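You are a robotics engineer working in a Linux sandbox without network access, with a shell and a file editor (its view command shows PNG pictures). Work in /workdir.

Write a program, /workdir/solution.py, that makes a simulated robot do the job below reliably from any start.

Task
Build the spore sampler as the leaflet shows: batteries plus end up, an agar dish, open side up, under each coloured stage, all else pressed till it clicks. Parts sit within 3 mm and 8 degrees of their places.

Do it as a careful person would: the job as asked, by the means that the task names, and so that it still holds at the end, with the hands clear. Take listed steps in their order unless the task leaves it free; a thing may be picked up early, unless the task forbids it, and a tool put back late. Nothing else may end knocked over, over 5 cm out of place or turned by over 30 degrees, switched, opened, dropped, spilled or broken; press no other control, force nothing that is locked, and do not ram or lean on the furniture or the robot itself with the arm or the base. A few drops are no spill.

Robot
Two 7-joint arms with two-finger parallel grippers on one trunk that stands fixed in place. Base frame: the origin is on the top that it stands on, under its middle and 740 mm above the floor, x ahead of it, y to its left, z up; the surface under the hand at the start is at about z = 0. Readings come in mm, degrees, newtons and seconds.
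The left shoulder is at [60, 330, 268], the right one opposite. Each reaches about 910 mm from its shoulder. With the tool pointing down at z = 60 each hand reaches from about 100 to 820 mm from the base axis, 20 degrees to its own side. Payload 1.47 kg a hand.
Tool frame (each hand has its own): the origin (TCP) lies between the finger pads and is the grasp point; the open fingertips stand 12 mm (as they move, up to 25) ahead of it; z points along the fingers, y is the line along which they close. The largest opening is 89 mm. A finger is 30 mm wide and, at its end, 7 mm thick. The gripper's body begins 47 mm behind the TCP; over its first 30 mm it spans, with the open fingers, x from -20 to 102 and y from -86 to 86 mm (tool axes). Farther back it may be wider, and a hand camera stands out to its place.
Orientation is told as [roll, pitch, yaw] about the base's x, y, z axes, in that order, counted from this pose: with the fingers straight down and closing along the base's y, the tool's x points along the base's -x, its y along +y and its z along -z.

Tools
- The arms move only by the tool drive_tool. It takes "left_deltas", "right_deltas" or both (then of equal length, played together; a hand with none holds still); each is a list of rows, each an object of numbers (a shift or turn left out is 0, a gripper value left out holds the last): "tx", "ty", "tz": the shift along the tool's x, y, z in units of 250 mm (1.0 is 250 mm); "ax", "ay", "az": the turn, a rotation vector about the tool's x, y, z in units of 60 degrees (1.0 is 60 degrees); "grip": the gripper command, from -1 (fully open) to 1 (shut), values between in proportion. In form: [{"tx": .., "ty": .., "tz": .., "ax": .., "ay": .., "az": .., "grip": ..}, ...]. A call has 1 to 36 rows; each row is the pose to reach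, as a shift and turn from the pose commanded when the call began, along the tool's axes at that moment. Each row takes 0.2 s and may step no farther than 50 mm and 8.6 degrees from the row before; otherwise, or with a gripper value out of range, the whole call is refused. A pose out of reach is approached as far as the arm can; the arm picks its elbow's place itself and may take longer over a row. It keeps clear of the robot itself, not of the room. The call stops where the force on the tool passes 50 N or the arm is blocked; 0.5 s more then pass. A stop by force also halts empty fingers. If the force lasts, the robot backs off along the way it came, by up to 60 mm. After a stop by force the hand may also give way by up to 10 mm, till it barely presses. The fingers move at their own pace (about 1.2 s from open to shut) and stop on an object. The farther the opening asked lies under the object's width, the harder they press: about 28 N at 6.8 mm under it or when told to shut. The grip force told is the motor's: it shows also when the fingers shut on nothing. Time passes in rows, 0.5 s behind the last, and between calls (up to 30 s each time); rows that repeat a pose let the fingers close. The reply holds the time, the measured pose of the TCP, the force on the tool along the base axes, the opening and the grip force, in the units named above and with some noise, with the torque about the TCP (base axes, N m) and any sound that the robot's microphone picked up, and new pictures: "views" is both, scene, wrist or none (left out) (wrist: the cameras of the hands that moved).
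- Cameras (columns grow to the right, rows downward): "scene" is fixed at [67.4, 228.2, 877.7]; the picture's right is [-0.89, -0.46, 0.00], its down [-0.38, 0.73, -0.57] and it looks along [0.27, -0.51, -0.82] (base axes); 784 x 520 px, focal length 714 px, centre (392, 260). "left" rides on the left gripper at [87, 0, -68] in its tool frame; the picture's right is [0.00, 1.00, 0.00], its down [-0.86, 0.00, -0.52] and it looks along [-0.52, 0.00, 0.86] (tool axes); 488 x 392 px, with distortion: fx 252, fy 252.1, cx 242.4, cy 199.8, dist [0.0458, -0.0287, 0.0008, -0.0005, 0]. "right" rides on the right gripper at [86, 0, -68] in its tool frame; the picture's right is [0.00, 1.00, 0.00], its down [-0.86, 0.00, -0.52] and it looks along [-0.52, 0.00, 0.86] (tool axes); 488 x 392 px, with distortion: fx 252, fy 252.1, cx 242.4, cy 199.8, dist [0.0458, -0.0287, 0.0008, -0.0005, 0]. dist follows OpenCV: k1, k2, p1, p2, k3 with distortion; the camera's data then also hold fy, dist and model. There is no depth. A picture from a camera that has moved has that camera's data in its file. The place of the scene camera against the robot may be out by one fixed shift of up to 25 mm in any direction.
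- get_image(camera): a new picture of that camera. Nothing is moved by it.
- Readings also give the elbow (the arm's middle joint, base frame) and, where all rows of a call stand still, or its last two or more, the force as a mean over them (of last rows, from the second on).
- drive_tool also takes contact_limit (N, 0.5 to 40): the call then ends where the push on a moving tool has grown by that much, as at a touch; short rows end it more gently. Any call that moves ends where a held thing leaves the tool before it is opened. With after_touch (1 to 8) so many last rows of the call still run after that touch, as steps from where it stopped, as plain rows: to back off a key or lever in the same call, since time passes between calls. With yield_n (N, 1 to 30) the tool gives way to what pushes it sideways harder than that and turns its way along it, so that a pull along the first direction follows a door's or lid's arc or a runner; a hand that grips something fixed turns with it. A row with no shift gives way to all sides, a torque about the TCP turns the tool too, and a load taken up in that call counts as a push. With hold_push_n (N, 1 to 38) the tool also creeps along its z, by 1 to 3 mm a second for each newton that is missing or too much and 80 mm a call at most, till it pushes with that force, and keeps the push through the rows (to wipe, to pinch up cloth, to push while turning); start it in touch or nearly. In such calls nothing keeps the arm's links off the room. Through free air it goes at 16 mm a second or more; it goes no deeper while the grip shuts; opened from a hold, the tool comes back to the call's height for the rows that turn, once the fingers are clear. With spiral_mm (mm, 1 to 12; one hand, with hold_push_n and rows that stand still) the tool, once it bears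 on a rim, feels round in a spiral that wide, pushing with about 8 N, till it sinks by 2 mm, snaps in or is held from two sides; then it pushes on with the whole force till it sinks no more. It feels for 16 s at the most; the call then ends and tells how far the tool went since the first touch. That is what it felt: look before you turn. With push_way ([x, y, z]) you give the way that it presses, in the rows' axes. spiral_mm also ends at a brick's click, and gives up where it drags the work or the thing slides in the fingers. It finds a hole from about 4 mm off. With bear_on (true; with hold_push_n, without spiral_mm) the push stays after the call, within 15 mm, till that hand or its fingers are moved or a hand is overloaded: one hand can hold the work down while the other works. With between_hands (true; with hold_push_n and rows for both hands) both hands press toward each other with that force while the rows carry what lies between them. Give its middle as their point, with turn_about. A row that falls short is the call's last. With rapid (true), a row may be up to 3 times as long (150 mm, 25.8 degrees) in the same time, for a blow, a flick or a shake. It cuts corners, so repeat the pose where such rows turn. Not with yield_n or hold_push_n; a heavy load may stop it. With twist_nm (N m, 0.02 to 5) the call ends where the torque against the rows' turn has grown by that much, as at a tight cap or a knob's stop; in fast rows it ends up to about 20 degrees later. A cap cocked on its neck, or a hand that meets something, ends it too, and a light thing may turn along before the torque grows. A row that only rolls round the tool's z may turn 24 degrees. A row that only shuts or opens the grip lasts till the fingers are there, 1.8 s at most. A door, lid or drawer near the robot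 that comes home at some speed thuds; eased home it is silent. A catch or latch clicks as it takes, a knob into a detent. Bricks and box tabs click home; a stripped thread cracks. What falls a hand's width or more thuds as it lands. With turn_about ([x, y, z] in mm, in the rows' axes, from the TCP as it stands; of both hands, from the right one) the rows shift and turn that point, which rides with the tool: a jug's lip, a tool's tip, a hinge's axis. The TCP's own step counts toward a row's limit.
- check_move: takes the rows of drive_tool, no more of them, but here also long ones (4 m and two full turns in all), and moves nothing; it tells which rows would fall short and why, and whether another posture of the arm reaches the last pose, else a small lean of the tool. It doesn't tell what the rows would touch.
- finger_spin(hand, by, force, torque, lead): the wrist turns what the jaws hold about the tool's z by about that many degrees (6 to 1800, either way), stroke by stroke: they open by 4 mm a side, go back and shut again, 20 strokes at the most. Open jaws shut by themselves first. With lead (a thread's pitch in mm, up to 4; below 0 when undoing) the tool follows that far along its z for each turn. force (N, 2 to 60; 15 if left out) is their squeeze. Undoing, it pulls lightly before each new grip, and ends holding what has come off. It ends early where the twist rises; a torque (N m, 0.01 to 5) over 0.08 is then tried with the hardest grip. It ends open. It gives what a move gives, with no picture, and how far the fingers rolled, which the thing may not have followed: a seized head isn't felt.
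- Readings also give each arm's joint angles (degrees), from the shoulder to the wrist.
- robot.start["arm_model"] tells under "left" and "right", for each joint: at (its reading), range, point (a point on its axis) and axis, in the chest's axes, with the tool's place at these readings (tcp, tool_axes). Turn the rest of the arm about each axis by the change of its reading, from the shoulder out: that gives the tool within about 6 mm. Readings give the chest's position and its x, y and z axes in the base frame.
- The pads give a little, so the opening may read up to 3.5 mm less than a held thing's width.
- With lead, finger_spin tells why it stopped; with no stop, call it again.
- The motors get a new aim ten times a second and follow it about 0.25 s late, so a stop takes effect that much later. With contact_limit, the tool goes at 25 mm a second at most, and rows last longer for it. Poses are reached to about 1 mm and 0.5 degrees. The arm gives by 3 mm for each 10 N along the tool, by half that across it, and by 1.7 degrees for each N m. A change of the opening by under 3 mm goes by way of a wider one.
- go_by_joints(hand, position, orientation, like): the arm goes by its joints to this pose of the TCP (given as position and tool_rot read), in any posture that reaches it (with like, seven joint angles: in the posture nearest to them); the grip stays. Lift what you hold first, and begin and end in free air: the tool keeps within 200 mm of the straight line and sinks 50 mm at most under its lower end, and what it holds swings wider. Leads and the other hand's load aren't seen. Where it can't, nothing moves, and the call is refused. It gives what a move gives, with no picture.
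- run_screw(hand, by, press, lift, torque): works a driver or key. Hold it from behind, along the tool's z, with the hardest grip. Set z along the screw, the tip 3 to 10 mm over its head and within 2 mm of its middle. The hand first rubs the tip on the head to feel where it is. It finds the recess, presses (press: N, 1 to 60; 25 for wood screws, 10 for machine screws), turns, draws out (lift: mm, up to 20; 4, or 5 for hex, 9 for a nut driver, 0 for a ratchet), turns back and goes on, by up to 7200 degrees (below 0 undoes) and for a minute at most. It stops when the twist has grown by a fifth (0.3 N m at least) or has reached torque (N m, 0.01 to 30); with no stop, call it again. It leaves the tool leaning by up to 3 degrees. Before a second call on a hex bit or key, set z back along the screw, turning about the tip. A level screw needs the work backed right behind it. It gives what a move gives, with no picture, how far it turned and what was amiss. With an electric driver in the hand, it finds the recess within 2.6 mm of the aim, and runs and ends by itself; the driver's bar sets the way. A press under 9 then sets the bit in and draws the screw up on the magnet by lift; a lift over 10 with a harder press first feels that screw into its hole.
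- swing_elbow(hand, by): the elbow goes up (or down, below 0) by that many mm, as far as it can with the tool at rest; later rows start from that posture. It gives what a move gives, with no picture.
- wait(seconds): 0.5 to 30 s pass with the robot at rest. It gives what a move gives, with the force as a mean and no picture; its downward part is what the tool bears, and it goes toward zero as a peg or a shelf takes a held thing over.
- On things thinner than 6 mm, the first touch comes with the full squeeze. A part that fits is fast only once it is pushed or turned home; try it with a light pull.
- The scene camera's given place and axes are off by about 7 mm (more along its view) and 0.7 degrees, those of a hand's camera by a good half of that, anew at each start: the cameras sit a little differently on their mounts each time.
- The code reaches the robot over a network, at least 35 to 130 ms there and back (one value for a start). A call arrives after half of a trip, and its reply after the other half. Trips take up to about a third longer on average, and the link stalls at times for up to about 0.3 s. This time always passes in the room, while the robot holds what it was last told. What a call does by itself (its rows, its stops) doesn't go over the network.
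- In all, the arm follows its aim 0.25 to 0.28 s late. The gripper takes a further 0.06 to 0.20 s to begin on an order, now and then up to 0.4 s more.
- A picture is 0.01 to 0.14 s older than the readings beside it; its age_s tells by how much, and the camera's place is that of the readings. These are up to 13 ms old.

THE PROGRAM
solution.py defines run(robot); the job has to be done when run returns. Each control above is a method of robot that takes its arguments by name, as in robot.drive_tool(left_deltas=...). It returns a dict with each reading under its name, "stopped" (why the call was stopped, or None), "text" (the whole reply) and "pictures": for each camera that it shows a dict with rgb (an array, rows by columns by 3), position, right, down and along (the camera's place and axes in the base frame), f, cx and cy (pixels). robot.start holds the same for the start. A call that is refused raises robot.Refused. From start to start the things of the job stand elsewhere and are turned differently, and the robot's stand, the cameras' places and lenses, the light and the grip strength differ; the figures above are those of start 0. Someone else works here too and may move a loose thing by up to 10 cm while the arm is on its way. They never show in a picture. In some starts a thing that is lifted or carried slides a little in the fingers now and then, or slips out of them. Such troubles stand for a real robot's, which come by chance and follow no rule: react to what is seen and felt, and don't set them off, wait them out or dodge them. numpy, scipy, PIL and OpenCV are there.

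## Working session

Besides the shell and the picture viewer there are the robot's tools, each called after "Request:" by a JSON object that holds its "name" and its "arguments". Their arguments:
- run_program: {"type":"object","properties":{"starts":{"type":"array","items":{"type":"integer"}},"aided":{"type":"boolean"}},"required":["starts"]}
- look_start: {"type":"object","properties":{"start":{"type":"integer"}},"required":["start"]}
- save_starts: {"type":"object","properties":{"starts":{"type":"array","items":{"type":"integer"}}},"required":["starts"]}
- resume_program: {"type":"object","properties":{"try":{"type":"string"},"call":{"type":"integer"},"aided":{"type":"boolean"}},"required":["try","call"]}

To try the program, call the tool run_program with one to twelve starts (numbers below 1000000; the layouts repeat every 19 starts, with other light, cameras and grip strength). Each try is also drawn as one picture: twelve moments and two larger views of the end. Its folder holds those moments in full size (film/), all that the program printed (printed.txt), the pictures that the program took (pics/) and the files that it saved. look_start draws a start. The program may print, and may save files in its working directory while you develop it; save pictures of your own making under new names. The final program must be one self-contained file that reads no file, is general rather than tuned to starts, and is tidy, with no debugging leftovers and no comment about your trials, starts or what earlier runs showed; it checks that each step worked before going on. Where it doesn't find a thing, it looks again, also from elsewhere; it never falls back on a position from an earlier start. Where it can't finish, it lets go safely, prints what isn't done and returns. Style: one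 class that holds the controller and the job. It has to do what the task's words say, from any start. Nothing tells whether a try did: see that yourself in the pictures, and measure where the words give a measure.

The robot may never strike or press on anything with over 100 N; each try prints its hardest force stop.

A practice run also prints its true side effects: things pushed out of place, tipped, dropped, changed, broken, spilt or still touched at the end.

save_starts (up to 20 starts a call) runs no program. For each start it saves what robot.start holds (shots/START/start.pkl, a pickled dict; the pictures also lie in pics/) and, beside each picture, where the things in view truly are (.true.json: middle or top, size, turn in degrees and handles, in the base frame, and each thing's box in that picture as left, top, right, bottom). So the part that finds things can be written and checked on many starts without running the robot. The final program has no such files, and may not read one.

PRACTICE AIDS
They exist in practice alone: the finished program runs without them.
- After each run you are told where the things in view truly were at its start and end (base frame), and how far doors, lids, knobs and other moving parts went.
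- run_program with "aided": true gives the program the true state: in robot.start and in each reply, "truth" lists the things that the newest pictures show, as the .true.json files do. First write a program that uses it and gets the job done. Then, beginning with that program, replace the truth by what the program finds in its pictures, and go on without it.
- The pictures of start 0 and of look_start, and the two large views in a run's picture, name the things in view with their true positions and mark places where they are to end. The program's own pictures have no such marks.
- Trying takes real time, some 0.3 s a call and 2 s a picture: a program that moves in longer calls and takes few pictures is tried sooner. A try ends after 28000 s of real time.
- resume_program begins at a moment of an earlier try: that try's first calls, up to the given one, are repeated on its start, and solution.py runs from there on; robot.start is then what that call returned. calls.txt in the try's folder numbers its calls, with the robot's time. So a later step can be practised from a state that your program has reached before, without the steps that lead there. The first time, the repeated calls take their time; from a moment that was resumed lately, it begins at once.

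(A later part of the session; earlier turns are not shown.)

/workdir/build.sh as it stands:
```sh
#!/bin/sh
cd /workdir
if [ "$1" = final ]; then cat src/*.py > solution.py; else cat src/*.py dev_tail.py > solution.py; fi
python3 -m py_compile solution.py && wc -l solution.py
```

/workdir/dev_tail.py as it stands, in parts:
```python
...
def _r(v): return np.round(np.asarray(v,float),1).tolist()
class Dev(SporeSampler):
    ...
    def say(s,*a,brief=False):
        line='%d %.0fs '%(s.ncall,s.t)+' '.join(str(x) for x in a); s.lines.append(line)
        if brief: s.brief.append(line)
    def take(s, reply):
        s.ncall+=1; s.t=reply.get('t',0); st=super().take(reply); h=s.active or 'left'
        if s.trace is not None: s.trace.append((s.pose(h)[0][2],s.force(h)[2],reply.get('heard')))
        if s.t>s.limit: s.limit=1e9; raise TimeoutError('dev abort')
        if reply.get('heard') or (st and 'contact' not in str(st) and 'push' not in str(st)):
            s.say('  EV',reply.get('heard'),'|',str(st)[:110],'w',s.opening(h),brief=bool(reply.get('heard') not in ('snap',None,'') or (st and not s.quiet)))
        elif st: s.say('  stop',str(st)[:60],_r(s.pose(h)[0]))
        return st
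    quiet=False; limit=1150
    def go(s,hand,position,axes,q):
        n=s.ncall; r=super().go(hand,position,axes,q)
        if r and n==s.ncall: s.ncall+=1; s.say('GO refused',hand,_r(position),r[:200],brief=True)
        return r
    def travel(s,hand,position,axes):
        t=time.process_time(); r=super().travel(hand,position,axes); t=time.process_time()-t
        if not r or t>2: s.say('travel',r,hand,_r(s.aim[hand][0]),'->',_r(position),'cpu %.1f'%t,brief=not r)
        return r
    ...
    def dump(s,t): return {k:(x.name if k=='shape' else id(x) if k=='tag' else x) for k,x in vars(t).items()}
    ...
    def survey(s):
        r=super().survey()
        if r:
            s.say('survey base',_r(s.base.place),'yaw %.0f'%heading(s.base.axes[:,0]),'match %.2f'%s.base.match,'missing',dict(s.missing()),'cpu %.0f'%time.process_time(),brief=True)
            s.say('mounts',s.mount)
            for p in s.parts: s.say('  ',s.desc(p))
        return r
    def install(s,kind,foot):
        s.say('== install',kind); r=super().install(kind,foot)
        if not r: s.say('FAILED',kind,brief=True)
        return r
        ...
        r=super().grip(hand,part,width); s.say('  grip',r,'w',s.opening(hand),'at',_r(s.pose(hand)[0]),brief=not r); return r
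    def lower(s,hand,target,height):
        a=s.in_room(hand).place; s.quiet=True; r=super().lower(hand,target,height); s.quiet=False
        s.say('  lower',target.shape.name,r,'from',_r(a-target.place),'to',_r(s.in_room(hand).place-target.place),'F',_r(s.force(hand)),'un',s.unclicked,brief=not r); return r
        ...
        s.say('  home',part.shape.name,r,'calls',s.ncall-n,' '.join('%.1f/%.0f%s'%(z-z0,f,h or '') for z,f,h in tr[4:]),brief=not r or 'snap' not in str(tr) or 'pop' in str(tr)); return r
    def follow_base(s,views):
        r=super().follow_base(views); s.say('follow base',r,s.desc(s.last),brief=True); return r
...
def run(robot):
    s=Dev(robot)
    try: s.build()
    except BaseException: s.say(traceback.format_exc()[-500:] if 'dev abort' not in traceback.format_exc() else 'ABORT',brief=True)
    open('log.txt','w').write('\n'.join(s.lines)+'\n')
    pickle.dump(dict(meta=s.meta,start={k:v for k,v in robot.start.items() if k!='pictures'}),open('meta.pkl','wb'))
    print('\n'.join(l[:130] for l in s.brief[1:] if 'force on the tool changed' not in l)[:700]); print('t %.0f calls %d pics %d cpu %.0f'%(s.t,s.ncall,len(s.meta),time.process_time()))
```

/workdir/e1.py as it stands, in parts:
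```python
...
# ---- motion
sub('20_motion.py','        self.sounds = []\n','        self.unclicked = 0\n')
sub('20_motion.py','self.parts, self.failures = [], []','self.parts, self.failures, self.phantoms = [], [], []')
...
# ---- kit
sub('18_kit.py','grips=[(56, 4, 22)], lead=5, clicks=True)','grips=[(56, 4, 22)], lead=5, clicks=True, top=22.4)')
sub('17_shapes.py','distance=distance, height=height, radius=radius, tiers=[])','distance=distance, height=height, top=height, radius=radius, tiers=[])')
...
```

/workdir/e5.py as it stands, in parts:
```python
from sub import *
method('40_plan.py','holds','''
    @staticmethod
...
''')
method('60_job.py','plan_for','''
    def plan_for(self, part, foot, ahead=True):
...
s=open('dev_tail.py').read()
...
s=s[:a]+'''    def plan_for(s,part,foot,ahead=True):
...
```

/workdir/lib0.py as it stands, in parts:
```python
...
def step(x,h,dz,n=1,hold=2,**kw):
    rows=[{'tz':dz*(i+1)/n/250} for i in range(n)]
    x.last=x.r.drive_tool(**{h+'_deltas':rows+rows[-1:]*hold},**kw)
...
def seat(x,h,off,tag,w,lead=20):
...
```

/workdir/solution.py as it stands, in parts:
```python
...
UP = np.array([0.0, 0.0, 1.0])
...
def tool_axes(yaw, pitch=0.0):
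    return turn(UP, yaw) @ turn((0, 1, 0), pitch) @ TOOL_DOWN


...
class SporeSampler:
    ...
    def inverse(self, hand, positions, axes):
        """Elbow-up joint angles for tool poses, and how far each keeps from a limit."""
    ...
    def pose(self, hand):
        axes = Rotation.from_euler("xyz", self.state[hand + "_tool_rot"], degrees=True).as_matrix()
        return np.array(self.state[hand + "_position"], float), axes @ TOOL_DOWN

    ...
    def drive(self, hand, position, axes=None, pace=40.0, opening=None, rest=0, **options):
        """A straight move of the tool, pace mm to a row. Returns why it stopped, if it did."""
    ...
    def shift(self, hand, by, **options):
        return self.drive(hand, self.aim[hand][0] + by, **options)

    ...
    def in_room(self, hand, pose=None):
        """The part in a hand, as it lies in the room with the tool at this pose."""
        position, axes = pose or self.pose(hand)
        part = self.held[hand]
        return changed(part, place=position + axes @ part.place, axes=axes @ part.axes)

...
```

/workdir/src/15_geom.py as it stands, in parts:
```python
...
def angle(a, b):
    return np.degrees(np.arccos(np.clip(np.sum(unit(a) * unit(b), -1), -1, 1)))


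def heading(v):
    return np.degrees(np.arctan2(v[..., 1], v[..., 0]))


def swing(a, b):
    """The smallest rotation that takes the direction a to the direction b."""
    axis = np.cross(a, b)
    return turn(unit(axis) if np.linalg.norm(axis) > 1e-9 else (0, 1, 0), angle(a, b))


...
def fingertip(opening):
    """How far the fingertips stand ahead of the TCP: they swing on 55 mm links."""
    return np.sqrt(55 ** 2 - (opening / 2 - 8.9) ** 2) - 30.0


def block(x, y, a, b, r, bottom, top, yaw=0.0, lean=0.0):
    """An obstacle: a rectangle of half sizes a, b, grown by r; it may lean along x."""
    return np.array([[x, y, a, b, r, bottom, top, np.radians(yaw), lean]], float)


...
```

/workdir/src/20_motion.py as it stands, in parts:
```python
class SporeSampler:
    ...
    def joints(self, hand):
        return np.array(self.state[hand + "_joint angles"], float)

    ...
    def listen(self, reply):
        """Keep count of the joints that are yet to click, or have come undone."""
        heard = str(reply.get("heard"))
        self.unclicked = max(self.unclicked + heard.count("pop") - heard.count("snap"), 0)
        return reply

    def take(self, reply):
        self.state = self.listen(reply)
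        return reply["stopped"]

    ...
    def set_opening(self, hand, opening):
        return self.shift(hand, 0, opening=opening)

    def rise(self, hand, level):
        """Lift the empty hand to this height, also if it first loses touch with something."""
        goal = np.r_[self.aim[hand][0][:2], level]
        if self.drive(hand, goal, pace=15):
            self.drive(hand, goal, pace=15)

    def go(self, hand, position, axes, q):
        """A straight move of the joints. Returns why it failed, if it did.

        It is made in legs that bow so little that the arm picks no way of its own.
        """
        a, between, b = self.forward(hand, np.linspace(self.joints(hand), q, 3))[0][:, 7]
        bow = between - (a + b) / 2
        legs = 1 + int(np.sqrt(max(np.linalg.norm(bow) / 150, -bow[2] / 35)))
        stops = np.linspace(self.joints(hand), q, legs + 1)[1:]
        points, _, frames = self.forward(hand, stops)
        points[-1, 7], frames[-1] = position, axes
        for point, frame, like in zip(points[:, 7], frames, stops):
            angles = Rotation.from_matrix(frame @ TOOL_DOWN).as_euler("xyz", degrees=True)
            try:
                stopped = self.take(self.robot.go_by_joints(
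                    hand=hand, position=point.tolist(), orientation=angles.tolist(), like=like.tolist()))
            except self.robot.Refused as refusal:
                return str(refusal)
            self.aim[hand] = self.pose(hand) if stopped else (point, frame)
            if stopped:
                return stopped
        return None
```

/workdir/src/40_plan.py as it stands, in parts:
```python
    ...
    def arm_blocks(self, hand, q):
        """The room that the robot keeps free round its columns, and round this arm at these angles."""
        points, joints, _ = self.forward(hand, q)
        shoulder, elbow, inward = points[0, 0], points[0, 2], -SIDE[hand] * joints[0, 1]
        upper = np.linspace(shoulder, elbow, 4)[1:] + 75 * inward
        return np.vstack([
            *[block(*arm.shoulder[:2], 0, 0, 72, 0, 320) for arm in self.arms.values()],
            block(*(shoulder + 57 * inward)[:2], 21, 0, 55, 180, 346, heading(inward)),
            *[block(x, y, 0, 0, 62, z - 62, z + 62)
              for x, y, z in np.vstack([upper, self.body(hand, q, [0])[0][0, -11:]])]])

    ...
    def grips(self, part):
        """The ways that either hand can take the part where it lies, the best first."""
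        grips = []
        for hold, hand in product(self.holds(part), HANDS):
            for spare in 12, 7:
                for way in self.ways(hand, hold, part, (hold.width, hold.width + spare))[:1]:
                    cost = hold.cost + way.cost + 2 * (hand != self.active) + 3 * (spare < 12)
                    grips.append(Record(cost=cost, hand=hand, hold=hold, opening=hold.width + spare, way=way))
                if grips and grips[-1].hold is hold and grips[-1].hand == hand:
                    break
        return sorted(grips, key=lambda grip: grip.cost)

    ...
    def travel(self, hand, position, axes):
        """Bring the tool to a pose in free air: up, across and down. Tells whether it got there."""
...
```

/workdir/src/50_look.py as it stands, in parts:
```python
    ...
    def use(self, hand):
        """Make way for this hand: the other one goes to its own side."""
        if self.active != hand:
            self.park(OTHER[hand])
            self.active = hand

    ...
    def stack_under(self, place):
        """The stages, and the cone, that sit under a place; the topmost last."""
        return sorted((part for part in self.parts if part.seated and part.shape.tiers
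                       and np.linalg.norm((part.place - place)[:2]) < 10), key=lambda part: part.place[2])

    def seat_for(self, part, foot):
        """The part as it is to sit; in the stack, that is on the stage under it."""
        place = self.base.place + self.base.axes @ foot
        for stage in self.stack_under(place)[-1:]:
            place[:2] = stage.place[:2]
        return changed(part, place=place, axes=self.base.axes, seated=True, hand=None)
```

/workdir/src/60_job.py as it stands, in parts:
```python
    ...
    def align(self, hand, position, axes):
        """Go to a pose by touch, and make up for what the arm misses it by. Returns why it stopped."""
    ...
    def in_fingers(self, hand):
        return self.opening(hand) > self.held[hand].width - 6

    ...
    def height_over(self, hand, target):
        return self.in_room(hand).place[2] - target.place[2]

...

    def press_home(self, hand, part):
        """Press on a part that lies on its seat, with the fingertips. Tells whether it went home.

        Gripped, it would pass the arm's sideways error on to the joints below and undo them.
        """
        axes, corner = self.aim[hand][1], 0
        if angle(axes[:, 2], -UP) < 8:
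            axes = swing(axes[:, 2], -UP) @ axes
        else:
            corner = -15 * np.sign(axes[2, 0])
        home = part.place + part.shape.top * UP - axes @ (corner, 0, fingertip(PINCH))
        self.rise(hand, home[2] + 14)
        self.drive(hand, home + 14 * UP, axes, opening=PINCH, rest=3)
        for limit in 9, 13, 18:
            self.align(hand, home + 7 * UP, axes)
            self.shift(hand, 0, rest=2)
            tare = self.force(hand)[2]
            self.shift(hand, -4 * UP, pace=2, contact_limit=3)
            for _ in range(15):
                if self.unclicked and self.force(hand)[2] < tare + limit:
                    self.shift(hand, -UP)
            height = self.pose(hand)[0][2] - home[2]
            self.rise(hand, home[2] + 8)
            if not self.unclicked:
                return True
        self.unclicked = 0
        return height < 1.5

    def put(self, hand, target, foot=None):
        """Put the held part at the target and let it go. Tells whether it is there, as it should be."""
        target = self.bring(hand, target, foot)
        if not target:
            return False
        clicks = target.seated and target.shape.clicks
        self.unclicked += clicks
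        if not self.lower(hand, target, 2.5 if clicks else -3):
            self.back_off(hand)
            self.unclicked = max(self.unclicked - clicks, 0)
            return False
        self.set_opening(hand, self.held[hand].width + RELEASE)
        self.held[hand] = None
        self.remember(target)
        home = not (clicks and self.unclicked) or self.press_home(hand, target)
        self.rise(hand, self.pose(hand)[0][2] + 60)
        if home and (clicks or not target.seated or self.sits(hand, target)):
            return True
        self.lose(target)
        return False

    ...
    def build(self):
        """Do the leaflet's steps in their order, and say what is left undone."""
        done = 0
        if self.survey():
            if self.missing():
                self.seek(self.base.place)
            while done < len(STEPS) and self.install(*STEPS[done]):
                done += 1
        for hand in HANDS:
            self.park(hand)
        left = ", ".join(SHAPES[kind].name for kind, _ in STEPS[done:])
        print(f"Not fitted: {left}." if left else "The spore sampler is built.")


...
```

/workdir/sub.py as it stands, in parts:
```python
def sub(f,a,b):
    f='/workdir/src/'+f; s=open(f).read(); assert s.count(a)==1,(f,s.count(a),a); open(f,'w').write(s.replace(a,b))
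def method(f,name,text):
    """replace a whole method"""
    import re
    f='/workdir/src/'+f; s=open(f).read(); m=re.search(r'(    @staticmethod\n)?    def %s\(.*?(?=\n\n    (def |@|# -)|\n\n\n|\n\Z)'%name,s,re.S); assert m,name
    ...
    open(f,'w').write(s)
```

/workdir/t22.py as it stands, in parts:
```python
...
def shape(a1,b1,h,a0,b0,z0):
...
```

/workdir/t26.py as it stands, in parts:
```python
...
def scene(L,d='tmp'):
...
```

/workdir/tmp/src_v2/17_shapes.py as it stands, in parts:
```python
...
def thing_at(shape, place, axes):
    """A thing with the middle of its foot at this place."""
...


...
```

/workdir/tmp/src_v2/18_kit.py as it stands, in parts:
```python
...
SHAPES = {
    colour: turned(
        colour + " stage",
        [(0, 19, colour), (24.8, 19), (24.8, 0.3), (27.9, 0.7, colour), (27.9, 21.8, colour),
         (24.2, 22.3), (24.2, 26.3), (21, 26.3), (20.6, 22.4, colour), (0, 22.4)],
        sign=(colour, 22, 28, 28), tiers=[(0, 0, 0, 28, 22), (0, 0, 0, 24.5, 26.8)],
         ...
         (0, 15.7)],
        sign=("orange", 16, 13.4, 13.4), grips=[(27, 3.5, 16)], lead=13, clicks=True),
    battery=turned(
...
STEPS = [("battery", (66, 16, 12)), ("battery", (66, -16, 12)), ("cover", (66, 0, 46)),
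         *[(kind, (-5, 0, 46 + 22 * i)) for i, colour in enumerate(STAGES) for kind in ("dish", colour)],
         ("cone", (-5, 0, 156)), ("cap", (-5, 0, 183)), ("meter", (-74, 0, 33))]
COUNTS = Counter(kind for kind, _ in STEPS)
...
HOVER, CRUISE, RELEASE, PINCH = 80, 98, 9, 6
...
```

```bash
cd /workdir; cat > x2.py <<'E'

class Exp(Dev):
    def build(s):
        h='left'; s.active=h; P=np.array((400.,0,300)); A=tool_axes(180)
        def seq(tag,n,f):
            o=[]; last=None
            for i in range(n):
                f(i); p='%d,%d,%d'%tuple(np.rint(10*(s.pose(h)[0]-P))); o.append('.' if p==last else p); last=p
            print(tag,*o)
        def go(p): s.go(h,p,A,s.inverse(h,p,A)[0][0])
        X=np.array([1.,0,0])
        go(P); go(P)
        seq('dx+',20,lambda i: s.shift(h,.15*X))
        seq('dx-',20,lambda i: s.shift(h,-.15*X))
        go(P+10*UP); go(P)
        seq('gx+',20,lambda i: go(P+.15*X*(i+1)))
        seq('gx-',20,lambda i: go(P+.15*X*(19-i)))
        for k in range(2):
            go(P+10*UP); go(P)
            seq('dz',12,lambda i: s.shift(h,-UP))
        go(P+10*UP); go(P)
        seq('gz centred',12,lambda i: go(s.pose(h)[0]-UP))
        go(P+10*UP); go(P)
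        def c(i): s.drive(h,s.pose(h)[0]-UP)
        seq('dz centred',12,c)
def run(robot):
    Exp(robot).build()
E
cat src/*.py dev_tail.py x2.py > solution.py; for r in 3; do echo == $r; grep " X " runs/025_start$r/log.txt | cut -d' ' -f4- | sed 's/, / /g' | grep -v "^fine" | cut -c1-200 | grep "release\|truth\|net"; done
```

```text
== 3
purple stage lean 0 release [-0.6 0.4 5.2] F [-0.1 -0.5 -0.6] 
blue stage lean 1 release [-0.3 0.0 5.1] F [-0.5 0.1 -0.7] 
green stage lean 0 release [-0.2 0.2 5.2] F [-0.9 0.1 -0.5] 
yellow stage lean 0 release [0.3 -0.1 5.6] F [-0.1 -0.3 -0.4] 
red stage lean 0 release [-0.3 0.1 5.0] F [-0.4 0.7 -1.2] 
inlet cone lean 0 release [0.0 -0.1 4.8] F [-0.4 0.3 0.2] 
dust cap lean 0 release [0.3 0.2 12.8] F [0.4 -0.6 0.7] 
built net 4
truth [('pur' 69.0) ('blu' 91.0) ('gre' 113.0) ('yel' 142.0) ('red' 164.0) ('inl' 193.0) ('dus' 210.0)]
truth [('pur' 69.0) ('blu' 91.0) ('gre' 113.0) ('yel' 135.0) ('red' 164.0) ('inl' 192.0) ('dus' 210.0)]
truth [('pur' 69.0) ('blu' 91.0) ('gre' 113.0) ('yel' 135.0) ('red' 164.0) ('inl' 193.0) ('dus' 210.0)]
end net 5
```

Request:
{"name": "run_program", "arguments": {"starts": [4], "aided": true}}

```text
start 4: the program ran to its end; ended at 117 s after 140 calls; force stops 0; side effects: none; picture: runs/026_start4/film.png
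truly, at the start (base frame, mm): sampler base middle [393.0, 20.0, 35.0], turned -90.0 degrees; agar dish middle [543.0, -246.0, 12.0], turned -145.0 degrees; agar dish middle [370.0, -273.0, 17.0], turned 179.0 degrees; agar dish middle [373.0, -118.0, 17.0], turned -4.0 degrees; agar dish middle [225.0, -41.0, 17.0], turned -163.0 degrees; agar dish middle [302.0, -18.0, 17.0], turned 169.0 degrees; sampler battery middle [217.0, -194.0, 34.0], turned -13.0 degrees; sampler battery middle [189.0, -322.0, 13.0], turned 179.0 degrees; purple jet stage middle [385.0, 193.0, 23.0], turned -135.0 degrees; blue jet stage middle [468.0, 305.0, 23.0], turned -90.0 degrees; green jet stage middle [483.0, 215.0, 23.0], turned -90.0 degrees; yellow jet stage middle [378.0, 305.0, 23.0], turned -90.0 degrees; red jet stage middle [143.0, 153.0, 14.0], turned 98.0 degrees; inlet cone middle [242.0, 84.0, 29.0], turned -14.0 degrees; dust cap middle [248.0, -103.0, 17.0], turned -92.0 degrees; flow meter middle [325.0, -246.0, 47.0], turned 57.0 degrees
truly, at the end (base frame, mm): sampler base middle [393.0, 20.0, 35.0], turned -90.0 degrees; agar dish middle [543.0, -246.0, 12.0], turned -145.0 degrees; agar dish middle [370.0, -273.0, 17.0], turned 179.0 degrees; agar dish middle [373.0, -118.0, 17.0], turned -4.0 degrees; agar dish middle [225.0, -41.0, 17.0], turned -163.0 degrees; agar dish middle [302.0, -18.0, 17.0], turned 169.0 degrees; sampler battery middle [217.0, -194.0, 34.0], turned -13.0 degrees; sampler battery middle [189.0, -322.0, 13.0], turned 179.0 degrees; purple jet stage middle [385.0, 193.0, 23.0], turned -135.0 degrees; blue jet stage middle [468.0, 305.0, 23.0], turned -90.0 degrees; green jet stage middle [483.0, 215.0, 23.0], turned -90.0 degrees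; yellow jet stage middle [378.0, 305.0, 23.0], turned -90.0 degrees; red jet stage middle [143.0, 153.0, 14.0], turned 98.0 degrees; inlet cone middle [242.0, 84.0, 29.0], turned -14.0 degrees; dust cap middle [248.0, -103.0, 17.0], turned -92.0 degrees; flow meter middle [325.0, -246.0, 47.0], turned 57.0 degrees
dx+ 0,2,1 . 1,2,1 . . . . 0,2,1 -1,-6,0 1,2,1 12,3,-1 11,2,0 11,2,-1 11,2,0 . . 21,-3,-1 . 21,0,-12 20,0,-12
dx- 19,1,-3 19,1,-2 . 19,1,-3 9,-1,-2 10,-1,-2 9,-1,-2 . 10,-1,-2 . 9,-1,-2 . . 10,-1,-2 . 9,-1,-2 . 10,-1,-2 1,2,-1 .
gx+ 1,4,-3 . . . 10,2,-4 10,2,-3 . 10,1,-3 10,2,-3 . . 22,-1,-4 22,-2,-4 . 22,-1,-4 22,-2,-4 . 22,-1,-4 31,-2,-4 30,-3,-4
gx- 30,-2,-4 30,-3,-4 30,-2,-4 21,2,-3 22,3,-3 . . . . . 9,2,-5 10,3,-6 . 9,3,-6 10,3,-6 . . 0,4,-5 1,5,-5 .
dz 2,2,-9 2,4,-21 -1,-7,-30 -1,-6,-42 -1,-7,-51 2,4,-66 -1,-9,-73 3,3,-85 3,2,-94 1,-8,-106 0,5,-106 2,2,-117
dz 3,0,-12 5,2,-22 4,0,-34 2,0,-44 4,2,-55 3,3,-68 4,3,-67 4,2,-77 3,3,-89 4,2,-100 5,2,-110 15,4,-122
gz centred 1,2,-9 4,2,-19 4,1,-30 0,3,-41 3,4,-54 2,4,-64 1,3,-77 1,2,-87 1,4,-96 0,3,-108 2,2,-118 2,6,-129
dz centred 1,-3,-11 1,-3,-22 2,-2,-32 -7,0,-48 -10,-2,-57 -9,0,-67 -10,0,-78 . . -9,0,-78 -9,0,-88 -12,-1,-99
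```

```bash
cd /workdir
cp -r src tmp/src_v3
python3 - <<'E'
from sub import *
sub('20_motion.py','''    def go(self, hand, position, axes, q):''','''    def step(self, hand, position, axes):
        """A short move by the joints, which strays less to the side than rows do."""
        return self.go(hand, position, axes, self.joints(hand))

    def go(self, hand, position, axes, q):''')
sub('20_motion.py','''        heard = str(reply.get("heard"))
''','''        heard = str(reply.get("heard"))
        self.clicks += heard.count("snap")
''')
sub('20_motion.py','self.unclicked = 0\n','self.clicks = self.unclicked = 0\n')
method('60_job.py','lower','''
    def lower(self, hand, target):
        """Lower the held part by touch on the base or the board. Tells whether it got there."""
        height, clicks = 2.5 if target.seated and target.shape.clicks else -3, self.clicks
        self.shift(hand, 0, rest=2)
        tare = self.force(hand)
        for limit in 3, 4, 5:
            self.shift(hand, (height - self.height_over(hand, target)) * UP, pace=1.5, contact_limit=limit)
            self.shift(hand, 0, rest=2)
            if limit == 4 and self.in_fingers(hand) and 3.5 < self.height_over(hand, target) < target.shape.lead + 2:
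                self.shift(hand, 0, hold_push_n=4, spiral_mm=3, push_way=(-self.aim[hand][1][2]).tolist())
                self.aim[hand] = self.pose(hand)
            if not self.in_fingers(hand):
                return False
            force = self.force(hand) - tare
            if np.linalg.norm(force) > 1.5:
                self.shift(hand, np.clip(force * (0.2, 0.2, 0.3), -2, 2))
            if self.clicks > clicks or self.height_over(hand, target) < (3.5 if height > 0 else 2):
                return True
        return False

    def lower_on_stack(self, hand, target):
        """Bring the held part to where it can slip into its seat. Tells whether it hangs there freely.

        A gripped part that touched the stack would lever its lower joints open.
        """
        axes, tare = self.aim[hand][1], self.force(hand)
        height = target.shape.lead + 0.3 if target.shape.clicks else 2
        stopped = self.step(hand, target.place + height * UP - axes @ self.held[hand].place, axes)
        return not stopped and self.in_fingers(hand) and np.linalg.norm(self.force(hand) - tare) < 4

    def press(self, hand, limit):
        """Press straight down, step by step, till all has clicked or the force has grown to the limit."""
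        position, axes = self.pose(hand)
        self.take(self.robot.wait(seconds=0.5))
        tare = self.force(hand)[2]
        for depth in np.arange(1, 16) * 1.08:
            if not self.unclicked or self.force(hand)[2] > tare + limit:
                break
            self.step(hand, position - depth * UP, axes)
        return position, axes
''')
method('60_job.py','press_home','''
    def press_home(self, hand, part):
        """Press on a part that lies on its seat, with the fingertips. Tells whether it went home."""
        axes, corner, clicks = self.aim[hand][1], 0, self.clicks
        if angle(axes[:, 2], -UP) < 8:
            axes = swing(axes[:, 2], -UP) @ axes
        else:
            corner = -15 * np.sign(axes[2, 0])
        home = part.place + part.shape.top * UP - axes @ (corner, 0, fingertip(PINCH))
        self.rise(hand, home[2] + 16)
        self.drive(hand, home + 16 * UP, axes, opening=PINCH, rest=3)
        for limit in 6, 12, 18:
            if self.drive(hand, home + 5 * UP, axes, pace=3, contact_limit=3):
                self.shift(hand, 2 * UP)
            position, frame = self.press(hand, limit)
            height = self.pose(hand)[0][2] - home[2]
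            self.step(hand, position + 2 * UP, frame)
            if not self.unclicked or self.clicks > clicks and height < 1.5:
                return True
        self.unclicked -= 1
        return height < 1

    def push_down(self, part):
        """Grip a part on its seat and push it down."""
        for grip in self.grips(part)[:3]:
            hand, position, axes = grip.hand, grip.way.position, grip.way.axes
            self.use(hand)
            self.set_opening(hand, grip.opening)
            if self.travel(hand, position + HOVER * UP, axes):
                if not self.align(hand, position, axes):
                    self.set_opening(hand, 0)
                    self.press(hand, 12)
                    self.set_opening(hand, grip.opening)
                self.rise(hand, self.base.place[2] + 250)
                return

    def mend(self):
        """Close the joints that have come undone. A joint clicks only if its own part is pushed."""
        parts = sorted((part for part in self.parts if part.seated and part.shape.clicks),
                       key=lambda part: (not part.shape.tiers, part.place[2]))
        for _ in range(4):
            clicks = self.clicks
            for part in parts:
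                if self.unclicked and self.clicks == clicks:
                    self.push_down(part)
            if self.clicks == clicks:
                break
        self.undone, self.unclicked = self.undone + self.unclicked, 0
''')
sub('20_motion.py','self.clicks = self.unclicked = 0\n','self.clicks = self.unclicked = self.undone = 0\n')
sub('60_job.py','''        if not self.lower(hand, target, 2.5 if clicks else -3):
''','''        lower = self.lower_on_stack if target.seated and self.stack_under(target.place) else self.lower
        if not lower(hand, target):
''')
sub('60_job.py','''                done += 1
''','''                self.mend()
                done += 1
''')
sub('40_plan.py','(hold.width, hold.width + spare))[:1]','(hold.width + 3 * part.seated, hold.width + spare))[:1]')
sub('18_kit.py','("cap", (-5, 0, 183))','("cap", (-5, 0, 184.3))')
sub('18_kit.py','grips=[(27, 3.5, 16)], lead=13','grips=[(27, 3.5, 16)], lead=12')
sub('40_plan.py','''            *[block(*arm.shoulder[:2], 0, 0, 72, 0, 320) for arm in self.arms.values()],
''','''            *[block(*arm.shoulder[:2], 0, 0, 72, 0, 320) for arm in self.arms.values()],
            *[block(arm.shoulder[0] + 10, arm.shoulder[1], 0, 0, 75, 0, 80) for arm in self.arms.values()],
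''')
E
cat mock.py; sed -n 1,40p t26.py
```

```text
"""kinematic mock: no vision, tests planning/travel/job logic"""
from off import *
exec(compile(open('dev_tail.py').read(),'tail','exec'))
cal=pickle.load(open('tmp/cal.pkl','rb')); byname={s.name:s for s in SHAPES.values()}
class Mock:
    Refused=RuntimeError
    def __init__(s,start): s.start=start; s.st={k:v for k,v in start.items() if k not in('pictures','truth')}; s.st['t']=0
    def setpose(s,h,p,R,q=None):
        s.st[h+'_position']=list(p); s.st[h+'_tool_rot']=Rotation.from_matrix(R@TOOL_DOWN).as_euler('xyz',degrees=True).tolist()
        if q is None:
            q,l=s.S.inverse(h,p,R); q=q[0]
            if l[0]<0: print('   !! drive beyond reach',h,p,l)
        s.st[h+'_joint angles']=list(q)
    def drive_tool(s,contact_limit=None,**k):
        (key,rows),=k.items(); h=key.split('_')[0]; p,R=s.S.pose(h); r=rows[-1]; heard=None; stopped=None
        p=p+R@np.array([r['tx'],r['ty'],r['tz']])*250; R=R@spin(np.array([r['ax'],r['ay'],r['az']])*60)
        if contact_limit==3 and not s.S.held[h]: heard='snap'
        s.setpose(h,p,R); s.st['t']+=0.5+0.2*len(rows)
        if 'grip' in r: s.st[h+'_gripper_width']=(1-r['grip'])*44.4 if r['grip']<1 else s.S.w
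        return dict(s.st,stopped=stopped,heard=heard)
    def go_by_joints(s,hand,position,orientation,like):
        s.st['t']+=1+np.abs(np.array(like)-s.S.joints(hand)).max()/30
        s.setpose(hand,position,Rotation.from_euler('xyz',orientation,degrees=True).as_matrix()@TOOL_DOWN,like); return dict(s.st,stopped=None)
class M(Dev):
    limit=3000
    def snap(s,h): s.meta.append(0); return Record(n=len(s.meta),hand=h)
    def sight(s,t,v,sl): return changed(t,likeness=1)
    def sight_held(s,h,v): pass
    def gone(s,p,v): return False
    def shown(s,p,v): return 99
    def sits(s,h,p): return True
    def grip(s,h,p,w): s.w=w; return super().grip(h,p,w)
    def lose(s,p): s.look_round(s.active,middle(p),240,4); p.inspected=True
    def take_stock(s,v): return []
    def survey(s):
        base,parts,fx,s.base,s.parts,s.fixtures=s.base,s.parts,s.fixtures,None,[],s.fixtures[:6]
        for hand in HANDS: s.drive(hand,np.r_[s.pose(hand)[0][:2],360])
        n=[len(s.scan(h)) for h in HANDS]; s.base,s.fixtures=base,fx
        n+=[len(s.look_round(h,base.place+46*UP,200,6)) for h in HANDS[::-1]]; s.parts=parts
        s.say('views',n,brief=True); return True
for L,f in sets().items():
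    if sys.argv[1:] and str(L) not in sys.argv[1:]: continue
    S0,V,T=load(f); t=[t for t in T if 'base' in t['name']][0]; S0.mount=cal[L]
    S0.base=thing_at(BASE,np.r_[t['centre'][:2],t['foot_top_z'][0]],turn(UP,t['yaw'])); S0.find_fixtures(V)
    R=Mock(S0.robot.start); S=R.S=M(R)
    S.base,S.board,S.fixtures,S.cloths=S0.base,S0.board,S0.fixtures,S0.cloths
    for n,p,a in pickle.load(open('tmp/parts%d.pkl'%L,'rb')): S.parts.append(S.settled(thing_at(byname[n],p,a)))
    t0=time.time(); print('L',L,end=' '); S.build(); print('\n'.join(S.brief)); print('t %.0f calls %d pics %d cpu %.0f'%(S.t,S.ncall,len(S.meta),time.time()-t0),flush=True)
    open('tmp/mock%d.txt'%L,'w').write('\n'.join(S.lines))
from off import *
cal=pickle.load(open('tmp/cal.pkl','rb')); byname={s.name:s for s in SHAPES.values()}
def scene(L,d='tmp'):
    S,V,T=load(sets()[L]); t=[t for t in T if 'base' in t['name']][0]; S.mount=cal[L]
    S.base=thing_at(BASE,np.r_[t['centre'][:2],t['foot_top_z'][0]],turn(UP,t['yaw'])); S.find_fixtures(V)
    for n,p,a in pickle.load(open(d+'/parts%d.pkl'%L,'rb')): S.parts.append(S.settled(thing_at(byname[n],p,a)))
    S.active='left'; return S,V,T
if __name__=='__main__':
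  for L in (4,5,13):
    for d in ('tmp/src_v1','tmp'):
        S,V,T=scene(L,d); p=[p for p in S.parts if tilt(p)>60][0]; print(L,d,p.place,p.axes[:,2])
    for hold in S.holds(p):
        r=[]
        for h in HANDS:
            w=S.ways(h,hold,p,(hold.width,hold.width+7)); 
            if w: r.append((h,'%.1f'%w[0].cost,'pitch %.0f'%angle(w[0].axes[:,2],-UP),'seat',len(S.ways(h,hold,S.seat_for(p,(66,16,12)),(26,35))),'free',[len(S.ways(h,hold,t,(26,35))) for t in S.free_spots(p)]))
        if r: print('  lean %.0f'%angle(hold.axes[:,2],-UP),hold.place,r)
```

```bash
cd /workdir; python3 - <<'E'
s=open('mock.py').read()
s=s.replace("        if contact_limit==3 and not s.S.held[h]: heard='snap'\n","")
s=s.replace("return dict(s.st,stopped=None)\nclass M","return dict(s.st,stopped=None,heard='snap' if s.S.trace and len(s.S.trace)>6 and s.S.unclicked else None)\n    def wait(s,seconds): return dict(s.st,stopped=None)\nclass M")
open('mock.py','w').write(s)
E
./build.sh; cat > t38.py <<'E'
from t26 import *
for L in range(19):
    S,V,T=scene(L); keep=[p for p in S.parts if p.shape is SHAPES['meter']]; S.parts=keep
    for kind,foot in STEPS[:-1]: S.parts.append(S.seat_for(thing_at(SHAPES[kind],(0,0,0),np.eye(3)),foot))
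    o=[]
    for p in S.parts:
        if p.seated and p.shape.clicks:
            g=S.grips(p); o.append('%s:%s'%(p.shape.name[:3],g and '%d %s%.0f/%.0f c%.0f'%(len(g),g[0].hand[0],angle(g[0].way.axes[:,2],-UP),heading(g[0].way.axes[:,2]),g[0].cost)))
    print(L,*o,flush=True)
E
time python3 t38.py
```

```text
1600 solution.py
0 bat:25 l15/-75 c10 pur:2 r60/105 c20 blu:13 l45/-105 c15 gre:18 l45/-15 c15 yel:24 l30/-90 c11 red:34 l15/-105 c8 inl:21 r0/0 c8 dus:29 r0/0 c5
1 bat:20 l15/90 c10 pur:4 l60/-135 c18 blu:14 l45/-105 c16 gre:18 l45/-15 c15 yel:24 l30/30 c11 red:34 l0/0 c6 inl:22 l0/0 c6 dus:30 l0/0 c3
2 bat:26 l15/90 c10 pur:4 l60/-135 c18 blu:14 l45/-90 c16 gre:18 l45/-0 c15 yel:24 l30/30 c11 red:34 l0/0 c6 inl:22 l0/0 c6 dus:30 l0/0 c3
3 bat:30 l15/90 c10 pur:4 l60/-135 c18 blu:12 l45/-90 c16 gre:18 l45/-0 c15 yel:24 l30/45 c11 red:34 l0/0 c6 inl:22 l0/0 c6 dus:30 l0/0 c3
4 bat:30 l15/90 c10 pur:5 l60/-135 c18 blu:14 l45/-90 c16 gre:18 l45/-0 c15 yel:24 l30/45 c11 red:34 l0/0 c6 inl:22 l0/0 c6 dus:30 l0/0 c3
5 bat:31 l15/14 c10 pur:6 l60/-106 c18 blu:14 l45/-91 c16 gre:18 l45/-1 c15 yel:24 l30/44 c11 red:34 l0/0 c6 inl:22 l0/0 c6 dus:30 l0/0 c3
6 bat:22 l15/90 c10 pur:4 l60/-135 c18 blu:14 l45/-105 c16 gre:18 l45/-0 c15 yel:24 l30/30 c11 red:34 l0/0 c6 inl:22 l0/0 c6 dus:30 l0/0 c3
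7 bat:28 l15/90 c10 pur:3 l60/-135 c18 blu:12 l45/-90 c16 gre:18 l45/30 c15 yel:24 l30/45 c11 red:34 l0/0 c6 inl:22 l0/0 c6 dus:30 l0/0 c3
8 bat:12 r15/90 c12 pur:4 l60/-135 c18 blu:12 l45/-105 c15 gre:18 l45/-15 c15 yel:22 l30/-90 c11 red:33 l15/-120 c8 inl:21 r0/0 c8 dus:29 r0/0 c5
9 bat:32 l15/-92 c10 pur:6 l60/13 c18 blu:13 l45/-92 c16 gre:18 l45/-17 c15 yel:24 l30/28 c11 red:34 l0/0 c6 inl:22 l0/0 c6 dus:30 l0/0 c3
10 bat:17 r15/90 c12 pur:5 l60/-135 c18 blu:14 l45/-105 c16 gre:18 l45/15 c15 yel:24 l30/45 c11 red:34 l0/0 c6 inl:22 l0/0 c6 dus:30 l0/0 c3
11 bat:26 l15/90 c10 pur:4 l60/-135 c18 blu:14 l45/-90 c16 gre:18 l45/-0 c15 yel:24 l30/30 c11 red:34 l0/0 c6 inl:22 l0/0 c6 dus:30 l0/0 c3
12 bat:12 r15/90 c12 pur:4 l60/-135 c18 blu:13 l45/-105 c15 gre:18 l45/-15 c15 yel:24 l30/-90 c11 red:33 l15/-120 c8 inl:21 r0/0 c8 dus:29 r0/0 c5
13 bat:18 l15/80 c10 pur:4 l60/-100 c18 blu:13 l45/-85 c16 gre:18 l45/5 c15 yel:24 l30/50 c11 red:34 l0/0 c6 inl:22 l0/0 c6 dus:30 l0/0 c3
14 bat:17 l15/90 c10 pur:4 l60/-135 c18 blu:14 l45/-90 c16 gre:18 l45/-0 c15 yel:24 l30/30 c11 red:34 l0/0 c6 inl:22 l0/0 c6 dus:30 l0/0 c3
15 bat:15 l15/90 c10 pur:4 l60/-135 c18 blu:14 l45/-105 c16 gre:18 l45/-0 c15 yel:24 l30/30 c11 red:34 l0/0 c6 inl:22 l0/0 c6 dus:30 l0/0 c3
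16 bat:33 l15/-100 c9 pur:4 l60/-10 c19 blu:14 l45/-100 c16 gre:18 l45/-10 c15 yel:24 l30/35 c11 red:34 l0/0 c6 inl:22 l0/0 c6 dus:30 l0/0 c3
17 bat:21 l15/90 c10 pur:4 l60/-135 c18 blu:14 l45/-105 c16 gre:18 l45/-0 c15 yel:24 l30/30 c11 red:34 l0/0 c6 inl:22 l0/0 c6 dus:30 l0/0 c3
18 bat:24 l15/90 c10 pur:4 l60/-135 c18 blu:14 l45/-90 c16 gre:18 l45/-0 c15 yel:24 l30/30 c11 red:34 l0/0 c6 inl:22 l0/0 c6 dus:30 l0/0 c3
real	5m29.991s
user	5m31.419s
sys	0m3.927s
```

```bash
cd /workdir; python3 - <<'E'
import re
s=open('dev_tail.py').read()
a=s.index("    def lower(s,hand,target,height):"); b=s.index("    def follow_base")
s=s[:a]+'''    def lowered(s,f,hand,target):
        a=s.in_room(hand).place; s.quiet=True; r=f(hand,target); s.quiet=False
        s.say('  lower',target.shape.name,r,'from',_r(a-target.place),'to',_r(s.in_room(hand).place-target.place),'F',_r(s.force(hand)),'un',s.unclicked,brief=not r); return r
    def lower(s,hand,target): return s.lowered(super().lower,hand,target)
    def lower_on_stack(s,hand,target): return s.lowered(super().lower_on_stack,hand,target)
    def press(s,hand,limit):
        s.trace=[]; r=super().press(hand,limit); tr=s.trace; s.trace=None; p=tr[0][0]
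        s.say('  press',limit,' '.join('%.1f,%.1f/%.0f,%.1f%s'%(x[2]-s.z0,np.hypot(*(x-p)[:2]),f[2],np.hypot(*f[:2]),'*'+h.replace(', ','+') if h else '') for x,f,h in tr[1:]),'un',s.unclicked); return r
    def press_home(s,hand,part):
        s.z0=part.place[2]+part.shape.top+fingertip(PINCH); s.quiet=True; r=super().press_home(hand,part); s.quiet=False
        s.say('  home',part.shape.name,r,'un',s.unclicked,brief=not r or s.unclicked); return r
    def push_down(s,part):
        s.z0=part.place[2]; super().push_down(part); s.say('  pushed',part.shape.name,s.active,'lean %.0f'%angle(s.aim[s.active][1][:,2],-UP),'un',s.unclicked,brief=True)
    def listen(s,reply):
        h=str(reply.get('heard')); s.net+=h.count('snap')-h.count('pop'); s.pops+=h.count('pop'); return super().listen(reply)
    net=pops=0
    def drive(s,hand,position,*a,**k):
        r=super().drive(hand,position,*a,**k)
        if r=='fell short': s.say('  fell short',_r(s.pose(hand)[0]-position),s.state['text'][-200:],brief=True)
        if 'spiral_mm' in k: s.say('  spiral',str(r)[:90],s.state.get('heard'))
        return r
'''+s[b:]
s=s.replace("s.trace.append((s.pose(h)[0][2],s.force(h)[2],reply.get('heard')))","s.trace.append((s.pose(h)[0],s.force(h),reply.get('heard')))")
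s=s.replace("limit=1150","limit=1500").replace("print('t %.0f calls %d pics %d cpu %.0f'%(s.t,s.ncall,len(s.meta),time.process_time()))","print('t %.0f calls %d pics %d cpu %.0f net %d pops %d'%(s.t,s.ncall,len(s.meta),time.process_time(),s.net,s.pops))")
open('dev_tail.py','w').write(s)
E
cat > x3.py <<'E'

class Exp(Dev):
    def build(s):
        s.survey()
        for x in STEPS[3:-1]:
            if x[0]!='dish' or x[1][2]>100: s.install(*x); s.mend()
        s.say('X built net',s.net,'pops',s.pops,brief=True)
        cap=[p for p in s.parts if p.shape is SHAPES['cap']][0]
        for k in range(2):
            g=s.grips(cap)[0]; h=g.hand; s.use(h); s.set_opening(h,g.opening); s.travel(h,g.way.position+HOVER*UP,g.way.axes); s.align(h,g.way.position,g.way.axes); s.set_opening(h,0)
            p,a=s.pose(h); o=[]
            for i in range(1,5):
                if s.unclicked>k: break
                s.step(h,p+(1.08*i,0,-1.08*i*k),a); o.append('%s%s'%(_r(s.force(h)),s.state.get('heard')))
            s.set_opening(h,g.opening); s.rise(h,p[2]+60); s.say('X side',*o,'un',s.unclicked,brief=True)
            s.mend(); s.say('X mended net',s.net,brief=True)
def run(robot):
    s=Exp(robot)
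    try: s.build()
    except BaseException: s.say(traceback.format_exc()[-900:],brief=True); print(s.brief[-1])
    open('log.txt','w').write('\n'.join(s.lines)+'\n')
    pickle.dump(dict(meta=s.meta,start={k:v for k,v in robot.start.items() if k!='pictures'}),open('meta.pkl','wb'))
E
./build.sh; python3 mock.py 3 | tail -3; cat src/*.py dev_tail.py x3.py > solution.py; python3 -m py_compile solution.py
```

```text
1614 solution.py
L 3 The spore sampler is built.
36 158s views [8, 6, 6, 6]
t 698 calls 403 pics 102 cpu 46
```

Request:
{"name": "run_program", "arguments": {"starts": [2,6,3,0], "aided": true}}

```text
start 2: the program ran to its end; ended at 581 s after 391 calls; force stops 0; side effects: none; picture: runs/027_start2/film.png
truly, at the start (base frame, mm): sampler base middle [393.0, -80.0, 35.0], turned -90.0 degrees; agar dish middle [493.0, -213.0, 17.0], turned -157.0 degrees; agar dish middle [494.0, -305.0, 17.0], turned 31.0 degrees; agar dish middle [157.0, -78.0, 8.0], turned -65.0 degrees; agar dish middle [302.0, -75.0, 17.0], turned 19.0 degrees; agar dish middle [127.0, -252.0, 8.0], turned -121.0 degrees; sampler battery middle [334.0, -339.0, 34.0], turned 29.0 degrees; sampler battery middle [418.0, -253.0, 34.0], turned -40.0 degrees; purple jet stage middle [364.0, 116.0, 23.0], turned 136.0 degrees; blue jet stage middle [468.0, 205.0, 23.0], turned -90.0 degrees; green jet stage middle [483.0, 115.0, 23.0], turned -90.0 degrees; yellow jet stage middle [253.0, -8.0, 23.0], turned 178.0 degrees; red jet stage middle [212.0, 194.0, 23.0], turned -116.0 degrees; inlet cone middle [177.0, 110.0, 27.0], turned -84.0 degrees; dust cap middle [479.0, -34.0, 17.0], turned -66.0 degrees; flow meter middle [475.0, -112.0, 47.0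], turned -107.0 degrees
truly, at the end (base frame, mm): sampler base middle [393.0, -80.0, 35.0], turned -90.0 degrees; agar dish middle [393.0, -75.0, 151.0], turned -157.0 degrees; agar dish middle [494.0, -305.0, 17.0], turned 31.0 degrees; agar dish middle [157.0, -78.0, 8.0], turned -65.0 degrees; agar dish middle [127.0, -252.0, 8.0], turned -121.0 degrees; sampler battery middle [334.0, -339.0, 34.0], turned 29.0 degrees; sampler battery middle [418.0, -253.0, 34.0], turned -40.0 degrees; purple jet stage middle [393.0, -75.0, 69.0], turned 121.0 degrees; blue jet stage middle [393.0, -75.0, 91.0], turned -120.0 degrees; green jet stage middle [393.0, -75.0, 113.0], turned -120.0 degrees; yellow jet stage middle [393.0, -75.0, 135.0], turned 169.0 degrees; red jet stage middle [393.0, -75.0, 157.0], turned -161.0 degrees; inlet cone middle [393.0, -75.0, 186.0], turned -140.0 degrees; dust cap middle [328.0, 8.0, 23.0], turned 63.0 degrees; flow meter middle [475.0, -112.0, 47.0], turned -107.0 degrees; battery cover middle [332.0, -258.0, 20.0], turned -127.0 degrees
391 581s Traceback (most recent call last):
  File "solution.py", line 1633, in run
    try: s.build()
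         ~~~~~~~^^
  File "solution.py", line 1622, in build
    cap=[p for p in s.parts if p.shape is SHAPES['cap']][0]
        ~~~~~~~~~~~~~~~~~~~~~~~~~~~~~~~~~~~~~~~~~~~~~~~~^^^
IndexError: list index out of range

start 6: the program ran to its end; ended at 678 s after 430 calls; force stops 0; side effects: none; picture: runs/027_start6/film.png
truly, at the start (base frame, mm): sampler base middle [393.0, -130.0, 35.0], turned -90.0 degrees; agar dish middle [296.0, -406.0, 17.0], turned -113.0 degrees; agar dish middle [418.0, -413.0, 17.0], turned -26.0 degrees; agar dish middle [485.0, -182.0, 17.0], turned -149.0 degrees; agar dish middle [225.0, -342.0, 17.0], turned 172.0 degrees; agar dish middle [123.0, -79.0, 8.0], turned -96.0 degrees; sampler battery middle [303.0, -139.0, 34.0], turned 102.0 degrees; sampler battery middle [258.0, 6.0, 34.0], turned 144.0 degrees; purple jet stage middle [280.0, -202.0, 23.0], turned 75.0 degrees; blue jet stage middle [536.0, 156.0, 21.0], turned -172.0 degrees; green jet stage middle [487.0, 28.0, 23.0], turned -176.0 degrees; yellow jet stage middle [197.0, 117.0, 23.0], turned -97.0 degrees; red jet stage middle [366.0, 26.0, 23.0], turned -27.0 degrees; inlet cone middle [165.0, -210.0, 25.0], turned 104.0 degrees; dust cap middle [381.0, 94.0, 17.0], turned 164.0 degrees; flow meter middle [304.0, -298.0, 47.0], turned 136.0 degrees
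truly, at the end (base frame, mm): sampler base middle [393.0, -130.0, 35.0], turned -90.0 degrees; agar dish middle [418.0, -413.0, 17.0], turned -26.0 degrees; agar dish middle [123.0, -79.0, 8.0], turned -96.0 degrees; sampler battery middle [303.0, -139.0, 34.0], turned 102.0 degrees; sampler battery middle [258.0, 6.0, 34.0], turned 144.0 degrees; purple jet stage middle [393.0, -125.0, 69.0], turned 89.0 degrees; blue jet stage middle [393.0, -125.0, 91.0], turned 143.0 degrees; green jet stage middle [393.0, -125.0, 113.0], turned 168.0 degrees; yellow jet stage middle [393.0, -125.0, 135.0], turned -143.0 degrees; red jet stage middle [393.0, -125.0, 157.0], turned -42.0 degrees; inlet cone middle [393.0, -125.0, 186.0], turned 135.0 degrees; dust cap middle [393.0, -125.0, 203.0], turned 141.0 degrees; battery cover middle [180.0, -448.0, 17.0], turned 164.0 degrees; spore sampler parts board middle [358.0, -130.0, 13.0], turned -90.0 degrees; spore sampler leaflet middle [629.0, -130.0, 133.0], turned -90.0 degrees

start 3: the program ran to its end; ended at 919 s after 565 calls; force stops 0; side effects: none; picture: runs/027_start3/film.png
truly, at the start (base frame, mm): sampler base middle [393.0, 20.0, 35.0], turned -90.0 degrees; agar dish middle [296.0, -174.0, 17.0], turned 6.0 degrees; agar dish middle [288.0, -111.0, 17.0], turned 89.0 degrees; agar dish middle [165.0, -244.0, 8.0], turned -160.0 degrees; agar dish middle [243.0, -237.0, 17.0], turned -44.0 degrees; agar dish middle [129.0, 63.0, 8.0], turned 178.0 degrees; sampler battery middle [504.0, 98.0, 34.0], turned 168.0 degrees; sampler battery middle [381.0, -150.0, 34.0], turned -109.0 degrees; purple jet stage middle [402.0, 195.0, 23.0], turned -18.0 degrees; blue jet stage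 middle [272.0, 173.0, 23.0], turned 24.0 degrees; green jet stage middle [483.0, 215.0, 23.0], turned -90.0 degrees; yellow jet stage middle [172.0, 187.0, 19.0], turned -68.0 degrees; red jet stage middle [391.0, 304.0, 23.0], turned 159.0 degrees; inlet cone middle [552.0, 307.0, 25.0], turned 163.0 degrees; dust cap middle [241.0, -30.0, 17.0], turned -121.0 degrees; flow meter middle [295.0, 39.0, 47.0], turned -15.0 degrees
truly, at the end (base frame, mm): sampler base middle [393.0, 20.0, 35.0], turned -90.0 degrees; agar dish middle [165.0, -244.0, 8.0], turned -160.0 degrees; agar dish middle [243.0, -237.0, 17.0], turned -44.0 degrees; agar dish middle [129.0, 63.0, 8.0], turned 178.0 degrees; sampler battery middle [504.0, 98.0, 34.0], turned 167.0 degrees; sampler battery middle [381.0, -150.0, 34.0], turned -109.0 degrees; purple jet stage middle [393.0, 25.0, 69.0], turned -34.0 degrees; blue jet stage middle [393.0, 25.0, 91.0], turned 12.0 degrees; green jet stage middle [393.0, 25.0, 113.0], turned -87.0 degrees; yellow jet stage middle [394.0, 25.0, 135.0], turned -109.0 degrees; red jet stage middle [394.0, 25.0, 157.0], turned 117.0 degrees; inlet cone middle [394.0, 25.0, 186.0], turned 113.0 degrees; dust cap middle [395.0, 25.0, 203.0], turned -93.0 degrees; flow meter middle [295.0, 39.0, 47.0], turned -15.0 degrees; battery cover middle [182.0, -137.0, 19.0], turned -80.0 degrees; spore sampler parts board middle [358.0, 20.0, 13.0], turned -90.0 degrees

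start 0: the program ran to its end; ended at 674 s after 453 calls; force stops 0; side effects: none; picture: runs/027_start0/film.png
truly, at the start (base frame, mm): sampler base middle [415.0, -246.0, 35.0], turned 105.0 degrees; agar dish middle [304.0, -667.0, 8.0], turned -94.0 degrees; agar dish middle [277.0, -560.0, 17.0], turned -68.0 degrees; agar dish middle [271.0, -448.0, 17.0], turned 136.0 degrees; agar dish middle [134.0, -471.0, 8.0], turned 177.0 degrees; agar dish middle [421.0, -553.0, 17.0], turned 146.0 degrees; sampler battery middle [422.0, -484.0, 34.0], turned 113.0 degrees; sampler battery middle [201.0, -633.0, 25.0], turned 164.0 degrees; purple jet stage middle [207.0, -122.0, 23.0], turned 20.0 degrees; blue jet stage middle [563.0, 0.0, 14.0], turned -13.0 degrees; green jet stage middle [483.0, -85.0, 23.0], turned -90.0 degrees; yellow jet stage middle [378.0, 5.0, 23.0], turned -90.0 degrees; red jet stage middle [294.0, -77.0, 23.0], turned 59.0 degrees; inlet cone middle [276.0, -213.0, 29.0], turned -127.0 degrees; dust cap middle [446.0, -415.0, 17.0], turned 3.0 degrees; flow meter middle [205.0, -41.0, 47.0], turned -154.0 degrees
truly, at the end (base frame, mm): sampler base middle [415.0, -246.0, 35.0], turned 105.0 degrees; agar dish middle [304.0, -667.0, 8.0], turned -94.0 degrees; agar dish middle [277.0, -560.0, 17.0], turned -69.0 degrees; agar dish middle [134.0, -471.0, 8.0], turned 177.0 degrees; sampler battery middle [422.0, -484.0, 34.0], turned 113.0 degrees; sampler battery middle [201.0, -633.0, 25.0], turned 164.0 degrees; purple jet stage middle [417.0, -251.0, 69.0], turned 35.0 degrees; blue jet stage middle [417.0, -251.0, 91.0], turned -43.0 degrees; green jet stage middle [417.0, -251.0, 113.0],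 turned -105.0 degrees; yellow jet stage middle [417.0, -251.0, 135.0], turned -121.0 degrees; red jet stage middle [417.0, -251.0, 157.0], turned 29.0 degrees; inlet cone middle [417.0, -251.0, 186.0], turned -140.0 degrees; dust cap middle [416.0, -251.0, 203.0], turned 34.0 degrees; flow meter middle [205.0, -41.0, 47.0], turned -155.0 degrees; battery cover middle [171.0, -388.0, 17.0], turned 137.0 degrees; spore sampler parts board middle [358.0, -280.0, 13.0], turned -90.0 degrees
```

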